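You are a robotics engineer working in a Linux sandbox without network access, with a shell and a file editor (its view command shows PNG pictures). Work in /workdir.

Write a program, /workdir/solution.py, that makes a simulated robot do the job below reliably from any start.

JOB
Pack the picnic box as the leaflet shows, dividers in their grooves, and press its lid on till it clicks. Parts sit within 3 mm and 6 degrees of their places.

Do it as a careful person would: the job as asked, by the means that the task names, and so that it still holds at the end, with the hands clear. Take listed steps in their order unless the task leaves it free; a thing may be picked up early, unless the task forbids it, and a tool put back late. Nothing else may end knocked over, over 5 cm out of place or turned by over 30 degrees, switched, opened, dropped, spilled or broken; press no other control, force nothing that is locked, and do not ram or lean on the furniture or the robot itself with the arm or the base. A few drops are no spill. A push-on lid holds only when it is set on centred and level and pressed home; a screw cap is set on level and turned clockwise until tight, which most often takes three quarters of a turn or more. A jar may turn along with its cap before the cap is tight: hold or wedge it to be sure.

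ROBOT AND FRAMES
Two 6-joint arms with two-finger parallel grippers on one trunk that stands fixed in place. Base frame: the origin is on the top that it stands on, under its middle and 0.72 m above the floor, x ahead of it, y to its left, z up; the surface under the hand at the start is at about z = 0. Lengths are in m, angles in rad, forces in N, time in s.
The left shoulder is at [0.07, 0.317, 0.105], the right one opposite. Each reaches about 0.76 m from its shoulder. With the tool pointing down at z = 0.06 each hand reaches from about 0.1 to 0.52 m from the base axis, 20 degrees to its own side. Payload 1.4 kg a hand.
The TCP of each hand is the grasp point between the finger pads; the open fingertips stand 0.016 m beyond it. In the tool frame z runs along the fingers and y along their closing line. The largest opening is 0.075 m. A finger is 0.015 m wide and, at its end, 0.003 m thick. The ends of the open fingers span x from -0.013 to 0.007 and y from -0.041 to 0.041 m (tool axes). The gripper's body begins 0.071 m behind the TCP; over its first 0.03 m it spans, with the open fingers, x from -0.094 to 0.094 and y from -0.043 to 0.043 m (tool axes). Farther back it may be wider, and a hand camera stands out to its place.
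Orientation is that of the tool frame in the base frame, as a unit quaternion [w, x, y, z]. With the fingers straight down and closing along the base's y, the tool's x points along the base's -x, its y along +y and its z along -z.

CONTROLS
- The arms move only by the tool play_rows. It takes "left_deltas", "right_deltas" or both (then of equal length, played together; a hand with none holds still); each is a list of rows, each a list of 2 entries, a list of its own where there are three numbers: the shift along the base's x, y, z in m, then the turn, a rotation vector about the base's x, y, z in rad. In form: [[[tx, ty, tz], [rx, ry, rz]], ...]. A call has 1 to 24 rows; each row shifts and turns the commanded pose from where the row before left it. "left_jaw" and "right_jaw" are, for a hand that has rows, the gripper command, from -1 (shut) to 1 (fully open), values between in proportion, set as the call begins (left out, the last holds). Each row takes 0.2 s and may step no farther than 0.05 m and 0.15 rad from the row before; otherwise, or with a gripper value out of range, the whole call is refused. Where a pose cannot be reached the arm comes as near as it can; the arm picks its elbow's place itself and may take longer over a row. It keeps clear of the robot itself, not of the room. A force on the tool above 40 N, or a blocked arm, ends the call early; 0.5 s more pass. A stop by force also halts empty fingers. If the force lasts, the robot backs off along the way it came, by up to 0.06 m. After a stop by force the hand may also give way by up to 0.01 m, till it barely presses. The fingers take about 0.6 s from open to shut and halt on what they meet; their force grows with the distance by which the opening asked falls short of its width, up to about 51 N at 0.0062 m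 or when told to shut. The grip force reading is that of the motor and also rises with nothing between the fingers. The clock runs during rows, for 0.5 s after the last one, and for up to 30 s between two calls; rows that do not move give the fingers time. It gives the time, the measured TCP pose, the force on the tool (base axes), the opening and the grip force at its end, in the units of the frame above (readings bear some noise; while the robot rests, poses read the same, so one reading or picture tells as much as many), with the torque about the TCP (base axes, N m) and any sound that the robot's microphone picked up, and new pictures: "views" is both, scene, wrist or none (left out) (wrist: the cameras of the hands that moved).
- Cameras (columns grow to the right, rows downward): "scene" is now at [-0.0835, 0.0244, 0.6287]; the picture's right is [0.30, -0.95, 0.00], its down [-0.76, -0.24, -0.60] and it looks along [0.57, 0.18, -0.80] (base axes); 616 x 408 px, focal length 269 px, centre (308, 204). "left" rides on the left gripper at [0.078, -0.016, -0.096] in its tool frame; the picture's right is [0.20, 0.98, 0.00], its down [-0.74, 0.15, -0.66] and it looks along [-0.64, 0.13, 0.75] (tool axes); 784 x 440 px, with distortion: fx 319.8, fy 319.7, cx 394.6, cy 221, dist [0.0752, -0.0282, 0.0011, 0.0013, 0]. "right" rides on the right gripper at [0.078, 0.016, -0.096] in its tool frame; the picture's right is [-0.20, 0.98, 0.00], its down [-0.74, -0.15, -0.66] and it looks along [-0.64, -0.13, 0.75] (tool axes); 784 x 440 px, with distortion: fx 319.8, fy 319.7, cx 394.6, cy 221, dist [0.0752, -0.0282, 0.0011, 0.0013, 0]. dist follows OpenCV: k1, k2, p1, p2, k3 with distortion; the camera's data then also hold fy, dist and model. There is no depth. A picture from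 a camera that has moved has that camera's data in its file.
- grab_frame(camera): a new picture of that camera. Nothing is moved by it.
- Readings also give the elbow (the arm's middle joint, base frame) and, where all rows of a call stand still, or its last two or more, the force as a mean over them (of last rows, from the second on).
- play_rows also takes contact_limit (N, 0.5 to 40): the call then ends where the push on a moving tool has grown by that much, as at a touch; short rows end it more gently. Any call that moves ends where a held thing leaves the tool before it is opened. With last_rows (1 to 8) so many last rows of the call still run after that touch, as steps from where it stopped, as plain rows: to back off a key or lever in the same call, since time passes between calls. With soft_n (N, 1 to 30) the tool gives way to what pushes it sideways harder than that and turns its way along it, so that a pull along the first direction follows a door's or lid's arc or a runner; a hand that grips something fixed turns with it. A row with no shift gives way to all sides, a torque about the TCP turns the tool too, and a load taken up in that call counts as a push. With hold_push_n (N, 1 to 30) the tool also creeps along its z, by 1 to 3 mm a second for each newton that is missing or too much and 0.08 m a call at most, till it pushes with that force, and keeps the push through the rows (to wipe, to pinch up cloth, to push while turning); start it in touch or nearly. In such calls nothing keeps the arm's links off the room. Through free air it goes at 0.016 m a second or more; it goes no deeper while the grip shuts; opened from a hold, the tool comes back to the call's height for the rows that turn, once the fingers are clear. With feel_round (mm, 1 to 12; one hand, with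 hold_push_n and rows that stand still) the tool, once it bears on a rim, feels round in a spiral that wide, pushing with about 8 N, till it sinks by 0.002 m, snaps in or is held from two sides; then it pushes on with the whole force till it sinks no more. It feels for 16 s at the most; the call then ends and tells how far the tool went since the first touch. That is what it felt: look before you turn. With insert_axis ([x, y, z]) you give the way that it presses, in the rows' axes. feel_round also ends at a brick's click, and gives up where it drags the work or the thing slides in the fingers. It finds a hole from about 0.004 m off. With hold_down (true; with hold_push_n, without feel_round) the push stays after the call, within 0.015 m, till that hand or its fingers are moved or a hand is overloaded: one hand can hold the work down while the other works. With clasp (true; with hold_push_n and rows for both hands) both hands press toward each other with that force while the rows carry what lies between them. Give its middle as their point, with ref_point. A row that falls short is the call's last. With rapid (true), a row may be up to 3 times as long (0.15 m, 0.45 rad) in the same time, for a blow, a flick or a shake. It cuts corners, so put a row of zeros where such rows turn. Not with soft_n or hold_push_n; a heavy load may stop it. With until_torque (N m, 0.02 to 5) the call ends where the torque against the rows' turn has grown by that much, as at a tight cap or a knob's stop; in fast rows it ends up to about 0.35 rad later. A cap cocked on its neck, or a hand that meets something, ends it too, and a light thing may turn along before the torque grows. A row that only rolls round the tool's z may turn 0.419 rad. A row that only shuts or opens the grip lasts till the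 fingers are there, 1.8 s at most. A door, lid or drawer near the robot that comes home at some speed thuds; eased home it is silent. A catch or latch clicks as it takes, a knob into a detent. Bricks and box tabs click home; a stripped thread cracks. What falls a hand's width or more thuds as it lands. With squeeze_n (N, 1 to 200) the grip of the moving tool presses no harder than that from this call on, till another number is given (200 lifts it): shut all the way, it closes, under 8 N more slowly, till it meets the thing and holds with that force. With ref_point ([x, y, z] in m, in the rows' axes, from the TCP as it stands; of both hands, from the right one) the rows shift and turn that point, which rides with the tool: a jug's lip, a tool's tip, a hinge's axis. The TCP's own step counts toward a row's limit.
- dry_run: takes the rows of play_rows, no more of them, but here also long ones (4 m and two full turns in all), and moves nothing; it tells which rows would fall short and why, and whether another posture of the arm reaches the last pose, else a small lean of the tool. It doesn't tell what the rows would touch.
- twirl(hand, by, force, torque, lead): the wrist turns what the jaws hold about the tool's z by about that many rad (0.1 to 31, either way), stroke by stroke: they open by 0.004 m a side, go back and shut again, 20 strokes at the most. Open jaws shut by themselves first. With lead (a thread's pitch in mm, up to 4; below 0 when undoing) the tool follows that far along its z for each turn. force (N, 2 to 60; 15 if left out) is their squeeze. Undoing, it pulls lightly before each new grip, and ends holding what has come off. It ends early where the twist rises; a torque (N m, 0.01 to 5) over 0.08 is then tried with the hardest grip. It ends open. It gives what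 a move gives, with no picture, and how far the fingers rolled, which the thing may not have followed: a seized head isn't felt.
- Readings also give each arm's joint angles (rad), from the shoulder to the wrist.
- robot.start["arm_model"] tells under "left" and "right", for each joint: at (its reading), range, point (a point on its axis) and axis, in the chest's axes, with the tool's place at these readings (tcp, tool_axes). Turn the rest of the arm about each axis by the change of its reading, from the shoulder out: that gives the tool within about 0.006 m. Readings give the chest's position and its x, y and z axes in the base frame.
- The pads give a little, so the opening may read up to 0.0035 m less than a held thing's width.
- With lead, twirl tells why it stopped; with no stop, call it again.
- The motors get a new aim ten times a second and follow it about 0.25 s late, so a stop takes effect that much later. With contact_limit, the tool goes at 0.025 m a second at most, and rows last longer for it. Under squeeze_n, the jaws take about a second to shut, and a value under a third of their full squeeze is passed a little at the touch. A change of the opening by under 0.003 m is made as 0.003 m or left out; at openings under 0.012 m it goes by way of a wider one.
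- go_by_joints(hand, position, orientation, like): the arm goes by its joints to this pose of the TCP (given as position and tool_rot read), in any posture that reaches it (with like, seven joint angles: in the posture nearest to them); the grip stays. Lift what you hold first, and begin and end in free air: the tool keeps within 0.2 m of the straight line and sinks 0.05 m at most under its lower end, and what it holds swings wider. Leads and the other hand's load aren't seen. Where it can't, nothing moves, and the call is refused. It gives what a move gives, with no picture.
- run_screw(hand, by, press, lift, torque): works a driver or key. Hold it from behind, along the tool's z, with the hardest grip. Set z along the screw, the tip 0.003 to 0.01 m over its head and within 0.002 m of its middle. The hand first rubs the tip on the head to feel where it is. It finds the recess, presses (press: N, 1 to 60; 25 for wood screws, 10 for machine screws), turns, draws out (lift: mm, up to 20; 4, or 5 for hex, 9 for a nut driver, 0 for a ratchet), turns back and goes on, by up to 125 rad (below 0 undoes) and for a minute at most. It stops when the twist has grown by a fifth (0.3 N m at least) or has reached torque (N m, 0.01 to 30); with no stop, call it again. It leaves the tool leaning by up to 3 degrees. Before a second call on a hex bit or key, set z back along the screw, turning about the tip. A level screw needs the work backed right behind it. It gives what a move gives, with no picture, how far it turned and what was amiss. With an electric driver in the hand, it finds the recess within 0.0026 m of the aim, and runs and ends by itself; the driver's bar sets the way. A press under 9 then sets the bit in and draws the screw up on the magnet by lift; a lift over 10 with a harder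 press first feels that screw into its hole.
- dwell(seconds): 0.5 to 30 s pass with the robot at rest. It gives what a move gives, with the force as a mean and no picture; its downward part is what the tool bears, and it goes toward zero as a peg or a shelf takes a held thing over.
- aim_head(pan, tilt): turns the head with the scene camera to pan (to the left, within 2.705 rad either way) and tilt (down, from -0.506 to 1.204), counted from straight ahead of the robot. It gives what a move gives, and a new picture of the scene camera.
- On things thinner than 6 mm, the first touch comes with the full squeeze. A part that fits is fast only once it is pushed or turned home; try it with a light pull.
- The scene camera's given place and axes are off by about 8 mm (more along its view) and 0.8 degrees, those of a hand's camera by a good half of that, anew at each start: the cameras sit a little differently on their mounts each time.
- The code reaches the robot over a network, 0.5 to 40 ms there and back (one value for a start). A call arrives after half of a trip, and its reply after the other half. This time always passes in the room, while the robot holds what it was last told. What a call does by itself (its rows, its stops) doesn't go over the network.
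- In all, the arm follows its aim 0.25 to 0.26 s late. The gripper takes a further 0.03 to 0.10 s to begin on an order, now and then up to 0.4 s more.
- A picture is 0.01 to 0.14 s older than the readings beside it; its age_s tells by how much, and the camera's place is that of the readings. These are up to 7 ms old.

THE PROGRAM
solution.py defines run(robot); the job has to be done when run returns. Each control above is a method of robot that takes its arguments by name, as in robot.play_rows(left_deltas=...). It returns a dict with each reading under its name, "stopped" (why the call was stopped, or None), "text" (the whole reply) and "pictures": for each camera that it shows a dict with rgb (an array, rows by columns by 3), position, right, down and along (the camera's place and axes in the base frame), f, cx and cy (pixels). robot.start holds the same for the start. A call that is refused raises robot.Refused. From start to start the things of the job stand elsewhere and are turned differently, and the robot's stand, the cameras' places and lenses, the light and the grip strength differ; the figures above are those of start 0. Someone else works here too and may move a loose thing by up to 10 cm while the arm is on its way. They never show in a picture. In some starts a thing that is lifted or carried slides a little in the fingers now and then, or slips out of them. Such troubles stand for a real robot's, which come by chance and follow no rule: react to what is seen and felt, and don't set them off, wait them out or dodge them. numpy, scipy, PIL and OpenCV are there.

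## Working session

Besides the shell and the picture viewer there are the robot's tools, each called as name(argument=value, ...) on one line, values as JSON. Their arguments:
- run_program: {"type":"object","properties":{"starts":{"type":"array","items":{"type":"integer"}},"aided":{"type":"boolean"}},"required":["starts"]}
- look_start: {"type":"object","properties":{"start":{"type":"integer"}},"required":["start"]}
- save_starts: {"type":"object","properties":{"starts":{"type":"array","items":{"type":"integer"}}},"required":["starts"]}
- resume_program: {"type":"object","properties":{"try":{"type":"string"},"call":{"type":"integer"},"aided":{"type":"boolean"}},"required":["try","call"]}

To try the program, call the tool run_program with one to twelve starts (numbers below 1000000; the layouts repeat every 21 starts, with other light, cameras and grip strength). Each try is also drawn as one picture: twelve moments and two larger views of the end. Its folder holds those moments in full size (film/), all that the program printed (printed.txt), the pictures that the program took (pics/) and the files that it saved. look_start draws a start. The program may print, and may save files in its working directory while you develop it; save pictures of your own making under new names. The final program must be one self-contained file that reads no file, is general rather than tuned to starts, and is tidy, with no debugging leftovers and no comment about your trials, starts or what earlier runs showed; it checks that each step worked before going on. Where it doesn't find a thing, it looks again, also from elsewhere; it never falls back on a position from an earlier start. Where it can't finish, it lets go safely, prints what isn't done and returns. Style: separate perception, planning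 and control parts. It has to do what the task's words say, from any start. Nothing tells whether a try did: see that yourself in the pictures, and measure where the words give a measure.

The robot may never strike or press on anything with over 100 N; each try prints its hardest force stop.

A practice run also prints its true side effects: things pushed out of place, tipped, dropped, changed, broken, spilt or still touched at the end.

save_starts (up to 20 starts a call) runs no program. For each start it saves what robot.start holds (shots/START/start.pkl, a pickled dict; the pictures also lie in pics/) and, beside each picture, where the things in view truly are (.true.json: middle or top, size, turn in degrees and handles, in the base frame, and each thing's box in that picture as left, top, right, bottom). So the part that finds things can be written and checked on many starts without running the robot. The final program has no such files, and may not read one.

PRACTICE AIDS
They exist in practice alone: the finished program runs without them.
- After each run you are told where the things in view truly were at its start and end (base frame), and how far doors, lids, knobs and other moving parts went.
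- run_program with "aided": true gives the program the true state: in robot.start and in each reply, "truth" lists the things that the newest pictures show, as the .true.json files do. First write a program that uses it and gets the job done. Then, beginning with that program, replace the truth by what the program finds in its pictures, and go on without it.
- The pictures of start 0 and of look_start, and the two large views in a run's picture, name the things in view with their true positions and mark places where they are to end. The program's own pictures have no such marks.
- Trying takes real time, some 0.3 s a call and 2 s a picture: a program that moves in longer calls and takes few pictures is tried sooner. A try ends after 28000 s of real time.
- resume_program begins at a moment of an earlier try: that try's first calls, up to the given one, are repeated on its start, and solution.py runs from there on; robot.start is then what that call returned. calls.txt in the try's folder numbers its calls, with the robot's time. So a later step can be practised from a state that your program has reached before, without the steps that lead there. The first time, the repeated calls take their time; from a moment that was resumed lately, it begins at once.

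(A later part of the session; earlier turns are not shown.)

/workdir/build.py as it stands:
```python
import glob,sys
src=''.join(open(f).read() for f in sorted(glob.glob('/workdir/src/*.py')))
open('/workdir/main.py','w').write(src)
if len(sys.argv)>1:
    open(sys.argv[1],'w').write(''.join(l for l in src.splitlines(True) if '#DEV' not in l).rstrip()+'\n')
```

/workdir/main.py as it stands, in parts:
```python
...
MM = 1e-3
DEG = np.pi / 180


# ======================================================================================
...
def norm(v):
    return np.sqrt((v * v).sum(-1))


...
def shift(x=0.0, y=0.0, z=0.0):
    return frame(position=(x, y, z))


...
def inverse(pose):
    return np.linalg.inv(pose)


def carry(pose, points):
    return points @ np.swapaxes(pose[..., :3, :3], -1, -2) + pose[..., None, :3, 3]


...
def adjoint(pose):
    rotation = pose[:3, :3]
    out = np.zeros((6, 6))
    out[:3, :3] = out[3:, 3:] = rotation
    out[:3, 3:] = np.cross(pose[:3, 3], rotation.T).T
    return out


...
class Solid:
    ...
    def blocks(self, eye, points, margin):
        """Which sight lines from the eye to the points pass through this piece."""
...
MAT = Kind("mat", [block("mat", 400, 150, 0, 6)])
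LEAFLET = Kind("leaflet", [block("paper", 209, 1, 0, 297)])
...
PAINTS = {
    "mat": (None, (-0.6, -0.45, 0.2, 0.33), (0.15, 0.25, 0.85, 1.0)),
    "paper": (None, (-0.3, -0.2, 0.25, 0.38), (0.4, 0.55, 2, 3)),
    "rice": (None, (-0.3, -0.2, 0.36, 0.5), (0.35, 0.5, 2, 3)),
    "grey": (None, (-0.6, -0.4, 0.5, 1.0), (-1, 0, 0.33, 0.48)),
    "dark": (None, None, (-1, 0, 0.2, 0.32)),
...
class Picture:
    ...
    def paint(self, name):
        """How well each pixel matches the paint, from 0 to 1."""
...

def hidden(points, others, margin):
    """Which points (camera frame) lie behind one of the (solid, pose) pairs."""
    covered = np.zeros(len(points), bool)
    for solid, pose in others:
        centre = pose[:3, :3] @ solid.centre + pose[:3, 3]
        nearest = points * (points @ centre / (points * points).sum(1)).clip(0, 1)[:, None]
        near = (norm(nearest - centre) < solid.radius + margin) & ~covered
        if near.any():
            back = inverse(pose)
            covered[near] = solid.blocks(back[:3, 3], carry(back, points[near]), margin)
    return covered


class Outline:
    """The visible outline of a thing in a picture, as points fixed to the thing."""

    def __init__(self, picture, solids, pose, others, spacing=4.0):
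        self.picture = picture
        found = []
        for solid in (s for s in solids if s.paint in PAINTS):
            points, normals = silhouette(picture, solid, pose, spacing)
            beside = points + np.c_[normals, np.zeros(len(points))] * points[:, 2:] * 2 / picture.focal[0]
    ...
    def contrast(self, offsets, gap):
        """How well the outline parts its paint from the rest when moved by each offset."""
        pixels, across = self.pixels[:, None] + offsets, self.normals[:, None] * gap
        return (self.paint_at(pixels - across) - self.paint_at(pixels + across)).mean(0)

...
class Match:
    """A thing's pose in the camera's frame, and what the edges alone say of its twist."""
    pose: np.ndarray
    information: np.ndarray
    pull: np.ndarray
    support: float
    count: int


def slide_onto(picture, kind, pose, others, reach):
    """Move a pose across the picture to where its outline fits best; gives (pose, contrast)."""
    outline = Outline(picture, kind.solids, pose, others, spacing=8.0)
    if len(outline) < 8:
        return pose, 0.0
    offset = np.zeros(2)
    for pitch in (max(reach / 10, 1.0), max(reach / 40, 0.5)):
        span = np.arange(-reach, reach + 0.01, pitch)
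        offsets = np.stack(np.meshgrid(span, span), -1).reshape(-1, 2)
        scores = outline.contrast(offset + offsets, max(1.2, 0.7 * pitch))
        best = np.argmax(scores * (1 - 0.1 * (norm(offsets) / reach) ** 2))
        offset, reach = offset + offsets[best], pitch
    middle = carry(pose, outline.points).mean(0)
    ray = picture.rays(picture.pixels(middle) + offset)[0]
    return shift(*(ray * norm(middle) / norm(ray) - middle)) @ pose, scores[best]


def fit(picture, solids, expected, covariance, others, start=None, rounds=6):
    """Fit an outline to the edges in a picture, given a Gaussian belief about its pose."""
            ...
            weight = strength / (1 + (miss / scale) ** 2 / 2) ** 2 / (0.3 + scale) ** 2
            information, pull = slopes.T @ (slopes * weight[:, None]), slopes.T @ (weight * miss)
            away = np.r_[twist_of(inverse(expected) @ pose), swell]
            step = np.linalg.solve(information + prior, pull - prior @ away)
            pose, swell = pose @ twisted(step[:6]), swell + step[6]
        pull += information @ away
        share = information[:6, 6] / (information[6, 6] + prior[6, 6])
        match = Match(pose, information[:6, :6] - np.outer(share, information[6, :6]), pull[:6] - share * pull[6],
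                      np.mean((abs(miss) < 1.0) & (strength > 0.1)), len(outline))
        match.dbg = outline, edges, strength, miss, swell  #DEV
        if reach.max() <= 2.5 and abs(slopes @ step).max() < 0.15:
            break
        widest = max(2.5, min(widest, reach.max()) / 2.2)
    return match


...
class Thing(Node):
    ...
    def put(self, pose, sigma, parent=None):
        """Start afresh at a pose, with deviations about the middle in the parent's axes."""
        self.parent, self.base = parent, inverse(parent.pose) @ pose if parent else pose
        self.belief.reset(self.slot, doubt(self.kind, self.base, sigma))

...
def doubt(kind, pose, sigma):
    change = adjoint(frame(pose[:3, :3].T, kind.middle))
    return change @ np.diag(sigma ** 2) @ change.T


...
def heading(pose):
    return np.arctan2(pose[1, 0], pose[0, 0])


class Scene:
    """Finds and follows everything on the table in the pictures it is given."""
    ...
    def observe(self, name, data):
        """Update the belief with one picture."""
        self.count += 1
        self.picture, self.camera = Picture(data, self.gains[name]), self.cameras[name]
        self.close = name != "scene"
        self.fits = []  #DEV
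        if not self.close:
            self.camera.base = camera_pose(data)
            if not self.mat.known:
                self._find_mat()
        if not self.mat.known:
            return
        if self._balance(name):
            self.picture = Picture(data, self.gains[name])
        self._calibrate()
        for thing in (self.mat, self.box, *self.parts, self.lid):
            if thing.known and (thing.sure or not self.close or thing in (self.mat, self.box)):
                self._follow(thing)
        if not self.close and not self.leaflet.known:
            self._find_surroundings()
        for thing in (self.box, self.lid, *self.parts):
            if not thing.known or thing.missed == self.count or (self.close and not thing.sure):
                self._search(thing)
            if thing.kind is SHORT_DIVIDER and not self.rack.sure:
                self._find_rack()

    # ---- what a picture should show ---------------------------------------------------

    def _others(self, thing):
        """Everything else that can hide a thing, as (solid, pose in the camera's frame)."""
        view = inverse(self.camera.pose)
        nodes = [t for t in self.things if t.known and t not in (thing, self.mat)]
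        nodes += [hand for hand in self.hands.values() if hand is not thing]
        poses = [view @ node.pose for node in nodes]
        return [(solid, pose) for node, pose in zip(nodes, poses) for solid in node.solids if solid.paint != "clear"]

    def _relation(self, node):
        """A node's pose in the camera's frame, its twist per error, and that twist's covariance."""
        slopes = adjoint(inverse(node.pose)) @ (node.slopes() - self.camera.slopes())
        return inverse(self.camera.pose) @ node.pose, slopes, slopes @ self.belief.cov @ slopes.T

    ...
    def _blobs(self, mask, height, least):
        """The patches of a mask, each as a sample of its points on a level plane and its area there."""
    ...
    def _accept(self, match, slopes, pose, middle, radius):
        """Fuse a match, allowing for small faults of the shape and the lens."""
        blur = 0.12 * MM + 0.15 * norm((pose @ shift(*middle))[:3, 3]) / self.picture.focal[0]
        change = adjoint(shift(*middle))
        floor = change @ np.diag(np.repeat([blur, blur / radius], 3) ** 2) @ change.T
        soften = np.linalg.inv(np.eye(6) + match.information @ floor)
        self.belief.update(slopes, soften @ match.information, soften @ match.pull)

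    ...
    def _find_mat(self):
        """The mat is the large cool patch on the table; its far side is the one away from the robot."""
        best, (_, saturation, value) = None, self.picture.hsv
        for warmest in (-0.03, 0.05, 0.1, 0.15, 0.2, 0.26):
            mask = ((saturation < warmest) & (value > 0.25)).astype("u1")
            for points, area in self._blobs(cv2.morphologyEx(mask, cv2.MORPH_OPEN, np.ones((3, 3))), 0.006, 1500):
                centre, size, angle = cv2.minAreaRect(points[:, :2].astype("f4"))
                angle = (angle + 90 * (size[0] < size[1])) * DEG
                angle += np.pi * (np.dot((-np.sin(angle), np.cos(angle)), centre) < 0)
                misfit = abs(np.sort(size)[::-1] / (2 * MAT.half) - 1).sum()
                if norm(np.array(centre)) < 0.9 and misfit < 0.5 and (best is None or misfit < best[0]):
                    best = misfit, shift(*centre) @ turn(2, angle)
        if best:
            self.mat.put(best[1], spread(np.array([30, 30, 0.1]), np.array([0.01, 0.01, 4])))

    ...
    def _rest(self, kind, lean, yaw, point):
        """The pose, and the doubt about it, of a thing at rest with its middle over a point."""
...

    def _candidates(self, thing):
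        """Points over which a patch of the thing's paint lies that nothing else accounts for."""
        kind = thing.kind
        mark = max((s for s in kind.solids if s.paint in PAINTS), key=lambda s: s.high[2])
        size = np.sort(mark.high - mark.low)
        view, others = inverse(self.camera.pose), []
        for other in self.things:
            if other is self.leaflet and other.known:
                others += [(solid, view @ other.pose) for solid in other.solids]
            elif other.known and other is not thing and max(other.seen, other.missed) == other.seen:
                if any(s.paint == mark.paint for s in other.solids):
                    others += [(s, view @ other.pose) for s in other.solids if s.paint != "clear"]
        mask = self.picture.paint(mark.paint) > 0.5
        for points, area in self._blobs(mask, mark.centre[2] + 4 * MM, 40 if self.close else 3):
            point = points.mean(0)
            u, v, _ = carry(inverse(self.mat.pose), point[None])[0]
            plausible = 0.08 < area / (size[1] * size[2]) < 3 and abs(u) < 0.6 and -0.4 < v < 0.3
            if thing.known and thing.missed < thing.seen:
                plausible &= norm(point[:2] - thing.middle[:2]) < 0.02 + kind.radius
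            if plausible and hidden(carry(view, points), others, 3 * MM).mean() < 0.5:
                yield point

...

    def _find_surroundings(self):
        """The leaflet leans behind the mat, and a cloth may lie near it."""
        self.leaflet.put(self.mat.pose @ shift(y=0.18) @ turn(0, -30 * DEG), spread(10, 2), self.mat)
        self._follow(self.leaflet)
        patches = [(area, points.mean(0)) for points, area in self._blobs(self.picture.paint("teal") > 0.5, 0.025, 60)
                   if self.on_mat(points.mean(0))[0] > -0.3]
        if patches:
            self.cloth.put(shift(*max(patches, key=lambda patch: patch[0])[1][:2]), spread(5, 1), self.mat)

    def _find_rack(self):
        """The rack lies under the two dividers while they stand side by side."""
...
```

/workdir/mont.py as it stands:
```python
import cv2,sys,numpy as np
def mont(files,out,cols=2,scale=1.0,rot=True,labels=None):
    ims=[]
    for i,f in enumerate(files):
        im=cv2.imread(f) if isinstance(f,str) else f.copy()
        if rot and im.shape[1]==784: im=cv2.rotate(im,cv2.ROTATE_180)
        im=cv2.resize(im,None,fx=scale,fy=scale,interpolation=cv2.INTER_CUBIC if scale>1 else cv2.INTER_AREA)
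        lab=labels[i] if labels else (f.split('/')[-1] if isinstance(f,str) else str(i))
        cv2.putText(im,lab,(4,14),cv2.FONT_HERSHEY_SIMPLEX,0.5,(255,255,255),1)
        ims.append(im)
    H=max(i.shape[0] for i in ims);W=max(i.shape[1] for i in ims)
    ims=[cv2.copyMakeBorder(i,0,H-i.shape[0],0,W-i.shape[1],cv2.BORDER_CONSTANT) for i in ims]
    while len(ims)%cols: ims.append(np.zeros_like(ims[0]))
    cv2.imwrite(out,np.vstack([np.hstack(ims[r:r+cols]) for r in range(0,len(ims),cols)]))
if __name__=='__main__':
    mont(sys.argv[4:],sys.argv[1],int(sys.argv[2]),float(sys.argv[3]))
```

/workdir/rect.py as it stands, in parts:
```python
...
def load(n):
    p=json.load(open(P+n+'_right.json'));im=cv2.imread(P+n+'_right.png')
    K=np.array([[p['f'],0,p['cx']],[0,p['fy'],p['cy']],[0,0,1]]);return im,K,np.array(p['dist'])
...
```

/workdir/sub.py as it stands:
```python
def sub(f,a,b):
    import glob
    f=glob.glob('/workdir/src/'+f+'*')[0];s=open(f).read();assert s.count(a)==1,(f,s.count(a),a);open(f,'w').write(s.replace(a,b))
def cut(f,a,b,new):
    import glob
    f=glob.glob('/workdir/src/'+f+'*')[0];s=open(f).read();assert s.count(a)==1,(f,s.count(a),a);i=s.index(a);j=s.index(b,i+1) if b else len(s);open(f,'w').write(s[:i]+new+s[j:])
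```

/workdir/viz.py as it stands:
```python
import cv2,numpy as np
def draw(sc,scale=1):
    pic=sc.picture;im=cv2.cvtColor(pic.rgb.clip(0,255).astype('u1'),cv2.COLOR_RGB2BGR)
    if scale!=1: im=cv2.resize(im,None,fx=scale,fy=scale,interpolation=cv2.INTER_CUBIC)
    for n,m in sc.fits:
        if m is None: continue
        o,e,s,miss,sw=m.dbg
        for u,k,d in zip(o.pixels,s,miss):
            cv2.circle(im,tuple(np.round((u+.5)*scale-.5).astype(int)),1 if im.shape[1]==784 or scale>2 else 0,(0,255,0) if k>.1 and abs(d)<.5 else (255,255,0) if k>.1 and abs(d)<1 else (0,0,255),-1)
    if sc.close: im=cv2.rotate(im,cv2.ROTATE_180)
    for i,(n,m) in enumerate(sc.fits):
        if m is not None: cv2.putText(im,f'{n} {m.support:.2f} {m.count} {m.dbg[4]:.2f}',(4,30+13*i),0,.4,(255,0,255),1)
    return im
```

```bash
cd /workdir && python3 - <<'E'
from sub import *
cut('d','    def _candidates','    def _find_surroundings','''    def _candidates(self, kind, wanted):
        """Points over which lies a patch of a kind's topmost paint that nothing else accounts for."""
        mark = max((s for s in kind.solids if s.paint in PAINTS), key=lambda s: s.high[2])
        size = np.sort(mark.high - mark.low)
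        view = inverse(self.camera.pose)
        screen = [(solid, view @ self.leaflet.pose) for solid in LEAFLET.solids]
        owners = [(solid, view @ other.pose) for other in self.things
                  if other.known and other not in wanted and other.missed <= other.seen
                  and any(s.paint == mark.paint for s in other.solids)
                  for solid in other.solids if solid.paint != "clear"]
        mask = self.picture.paint(mark.paint) > 0.5
        for points, area in self._blobs(mask, mark.centre[2] + 4 * MM, 40 if self.close else 3):
            point, seen = points.mean(0), carry(view, points)
            u, v, _ = carry(inverse(self.mat.pose), point[None])[0]
            if (0.08 < area / (size[1] * size[2]) < 3 and abs(u) < 0.6 and -0.4 < v < 0.3
                    and (not self.close or norm(seen.mean(0)) < 0.3 + kind.radius)
                    and hidden(seen, screen, 3 * MM).mean() < 0.5 and hidden(2 * seen, owners, 2 * MM).mean() < 0.6):
                yield point

    def _recognise(self, kind, point, others):
        """Try a kind over a point in each of its ways of resting; gives the best (merit, pose, sigma, match)."""
        view = inverse(self.camera.pose)
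        reach = np.clip(kind.radius * self.picture.focal[0] / norm(carry(view, point[None])[0]) / 2, 3, 30)
        trials, found = [], []
        for lean in (0, *kind.topples):
            step = 15 if not kind.small else 30 if self.close else 45
            yaws = range(-90, 90, step) if not kind.is_round else range(0, 360, step) if lean else [0]
            for yaw in yaws:
                pose, sigma = self._rest(kind, lean, heading(self.mat.pose) + yaw * DEG, point)
                slid, score = slide_onto(self.picture, kind, view @ pose, others, reach)
                trials.append((score + 0.1 * (lean == 0), pose, sigma, slid))
        for score, pose, sigma, slid in sorted(trials, key=lambda trial: -trial[0])[:4 if self.close else 2]:
            slopes = adjoint(inverse(pose)) @ self.camera.slopes()
            covariance = doubt(kind, pose, sigma) + slopes @ self.belief.cov @ slopes.T
            match = fit(self.picture, kind.solids, view @ pose, covariance, others, slid) if score > 0.15 else None
            if match and match.count > 20:
                found.append((match.support + match.contrast + 0.05 * (pose[2, 2] > 0.9), pose, sigma, match))
        return max(found, key=lambda entry: entry[0], default=(0,))

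    def _search(self, wanted):
        """Look for things of one kind that are unknown, gone from their place or not yet seen from close by."""
        kind, others = wanted[0].kind, self._others(*wanted)
        found = [self._recognise(kind, point, others) for point in self._candidates(kind, wanted)]
        taken = []
        for merit, pose, sigma, match in sorted((f for f in found if f[0] > 1.0), key=lambda entry: -entry[0]):
            middle = (self.camera.pose @ match.pose @ shift(*kind.middle))[:3, 3]
            there = [t for t in wanted if t.known and norm(t.middle - middle) < 15 * MM + kind.radius]
            lost = [t for t in wanted if not t.known or t.missed > t.seen]
            thing = min(there or lost, key=lambda t: norm(t.middle - middle) if t.known else 0.12, default=None)
            if thing and all(norm(middle - other) > kind.radius / 2 for other in taken):
                self.fits.append((kind.name + " found %.2f" % merit, match))  #DEV
                thing.put(pose, sigma)
                self._accept(match, self._relation(thing)[1], inverse(self.camera.pose) @ pose, kind.middle, kind.radius)
                thing.seen, thing.sure = self.count, self.close and match.support > 0.75
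                wanted.remove(thing)
                taken.append(middle)

''')
cut('d','        for thing in (self.box, self.lid, *self.parts):\n            if not','    # ---- what a picture','''        sought = [t for t in (self.box, self.lid, *self.parts)
                  if not t.known or t.missed > t.seen or (self.close and not t.sure)]
        for kind in dict.fromkeys(t.kind for t in sought):
            self._search([t for t in sought if t.kind is kind])
        if not self.rack.sure:
            self._find_rack()

''')
sub('d','''    def _others(self, thing):
        """Everything else that can hide a thing, as (solid, pose in the camera's frame)."""
        view = inverse(self.camera.pose)
        nodes = [t for t in self.things if t.known and t not in (thing, self.mat)]
        nodes += [hand for hand in self.hands.values() if hand is not thing]
''','''    def _others(self, *but):
        """Everything else that can hide a thing, as (solid, pose in the camera's frame)."""
        view = inverse(self.camera.pose)
        nodes = [t for t in self.things if t.known and t is not self.mat] + list(self.hands.values())
        nodes = [node for node in nodes if node not in but]
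''')
sub('d','        if not self.mat.known:\n            return\n','        if not self.mat.known or (self.close and not self.leaflet.known):\n            return\n')
sub('c','    support: float\n','    support: float      # share of the outline that lies on an edge\n    contrast: float     # share of it that parts the thing\'s paint from the rest\n')
sub('c','np.mean((abs(miss) < 1.0) & (strength > 0.1)), len(outline))','np.mean((abs(miss) < 1.0) & (strength > 0.1)), outline.contrast(np.zeros((1, 2)), 1.5)[0],\n                      len(outline))')
sub('c','''    for pitch in (max(reach / 10, 1.0), max(reach / 40, 0.5)):''','''    for pitch in (max(reach / 8, 1.0), max(reach / 24, 0.5)):''')
cut('c','def hidden(','class Outline','''def hidden(points, others, margin):
    """Which points (camera frame) lie behind one of the (solid, pose) pairs."""
    covered = np.zeros(len(points), bool)
    if not others or not len(points):
        return covered
    poses = np.array([pose for _, pose in others])
    centres = carry(poses, np.array([solid.centre for solid, _ in others])[:, None])
    share = ((centres * points).sum(-1) / (points * points).sum(1)).clip(0, 1)
    near = norm(points * share[..., None] - centres) < np.array([[solid.radius + margin] for solid, _ in others])
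    for i in np.flatnonzero(near.any(1)):
        back = inverse(poses[i])
        covered[near[i]] |= others[i][0].blocks(back[:3, 3], carry(back, points[near[i]]), margin)
    return covered


''')
sub('d','''                misfit = abs(np.sort(size)[::-1] / (2 * MAT.half) - 1).sum()
                if norm(np.array(centre)) < 0.9 and misfit < 0.5''','''                misfit = abs(np.sort(size)[::-1] / (2 * MAT.half) - 1).sum()
                print(warmest, np.round(centre, 2), np.round(size, 2), round(area, 3)) if PRINT else 0  #DEV
                if norm(np.array(centre)) < 0.9 and misfit < 0.5''')
sub('a','DEG = np.pi / 180\n','DEG = np.pi / 180\nPRINT = False  #DEV\n')
E
python3 build.py && python3 t_scene.py 5 26 19 8 2 25 38; python3 - <<'E'
import main,pickle
from main import *
main.PRINT=True
st=pickle.load(open('shots/17/start.pkl','rb'));sc=Scene(st);sc.observe('scene',st['pictures']['scene'])
E
```

```text
5 5.8s err 4.5  (19) !roll(10,0) !omelette(15,0) -bottle | left: ['ottle', ' roll', 'slice']
26 5.8s err 2.8  (5) !omelette(17,0) -bottle | left: ['ottle', 'slice']
19 4.9s err 2.4  (11) -blue cup | left: ['d cup']
8 3.9s err 2.9  (7) !roll(11,0) -pink cake | left: [' roll']
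2 2.8s err 3.9  (27) !roll(11,0) !roll(10,0) !lid(298,-1) | left: [' roll', ' roll', 'p lid']
25 2.8s err 2.9  (19) !roll(15,0) !roll(12,0) !roll(12,0) -bottle !lid(10,1) | left: [' roll', 'ottle', ' roll', ' roll', 'p lid']
38 6.0s err 1.1  (7) -long divider -roll -omelette | left: []
-0.03 [0.32 0.57] [0.6  0.16] 0.04
-0.03 [0.34 0.07] [0.28 0.34] 0.045
-0.03 [ 0.26 -0.48] [0.08 0.38] 0.016
-0.03 [ 0.29 -0.23] [0.25 0.19] 0.024
0.05 [0.37 0.62] [0.83 0.19] 0.059
0.05 [0.34 0.07] [0.29 0.34] 0.045
0.05 [ 0.26 -0.48] [0.1  0.39] 0.019
0.05 [ 0.29 -0.23] [0.25 0.19] 0.024
0.1 [ 0.86 -0.07] [0.67 0.6 ] 0.089
0.1 [0.43 0.66] [0.98 0.19] 0.073
0.1 [ 0.29 -0.51] [0.12 0.56] 0.028
0.1 [0.34 0.07] [0.29 0.34] 0.046
0.1 [ 0.29 -0.24] [0.25 0.2 ] 0.025
0.15 [ 0.86 -0.06] [0.68 0.64] 0.134
0.15 [ 0.38 -0.34] [0.61 1.42] 0.166
0.15 [0.5 0.7] [1.14 0.2 ] 0.087
0.2 [ 0.53 -0.37] [0.75 1.58] 0.225
0.2 [ 0.86 -0.05] [0.68 0.68] 0.149
0.2 [0.6  0.72] [1.27 0.4 ] 0.114
0.2 [0.38 0.24] [0.12 0.18] 0.015
0.26 [1.64 1.01] [0.83 0.79] 0.12
0.26 [ 0.52 -0.39] [0.79 1.56] 0.252
0.26 [ 0.87 -0.05] [0.69 0.69] 0.162
0.26 [0.58 0.7 ] [1.29 0.41] 0.13
0.26 [0.38 0.24] [0.13 0.18] 0.017
0.26 [-0.05 -0.01] [0.17 0.1 ] 0.009
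0.26 [-0.08 -0.2 ] [0.2  0.05] 0.01
```

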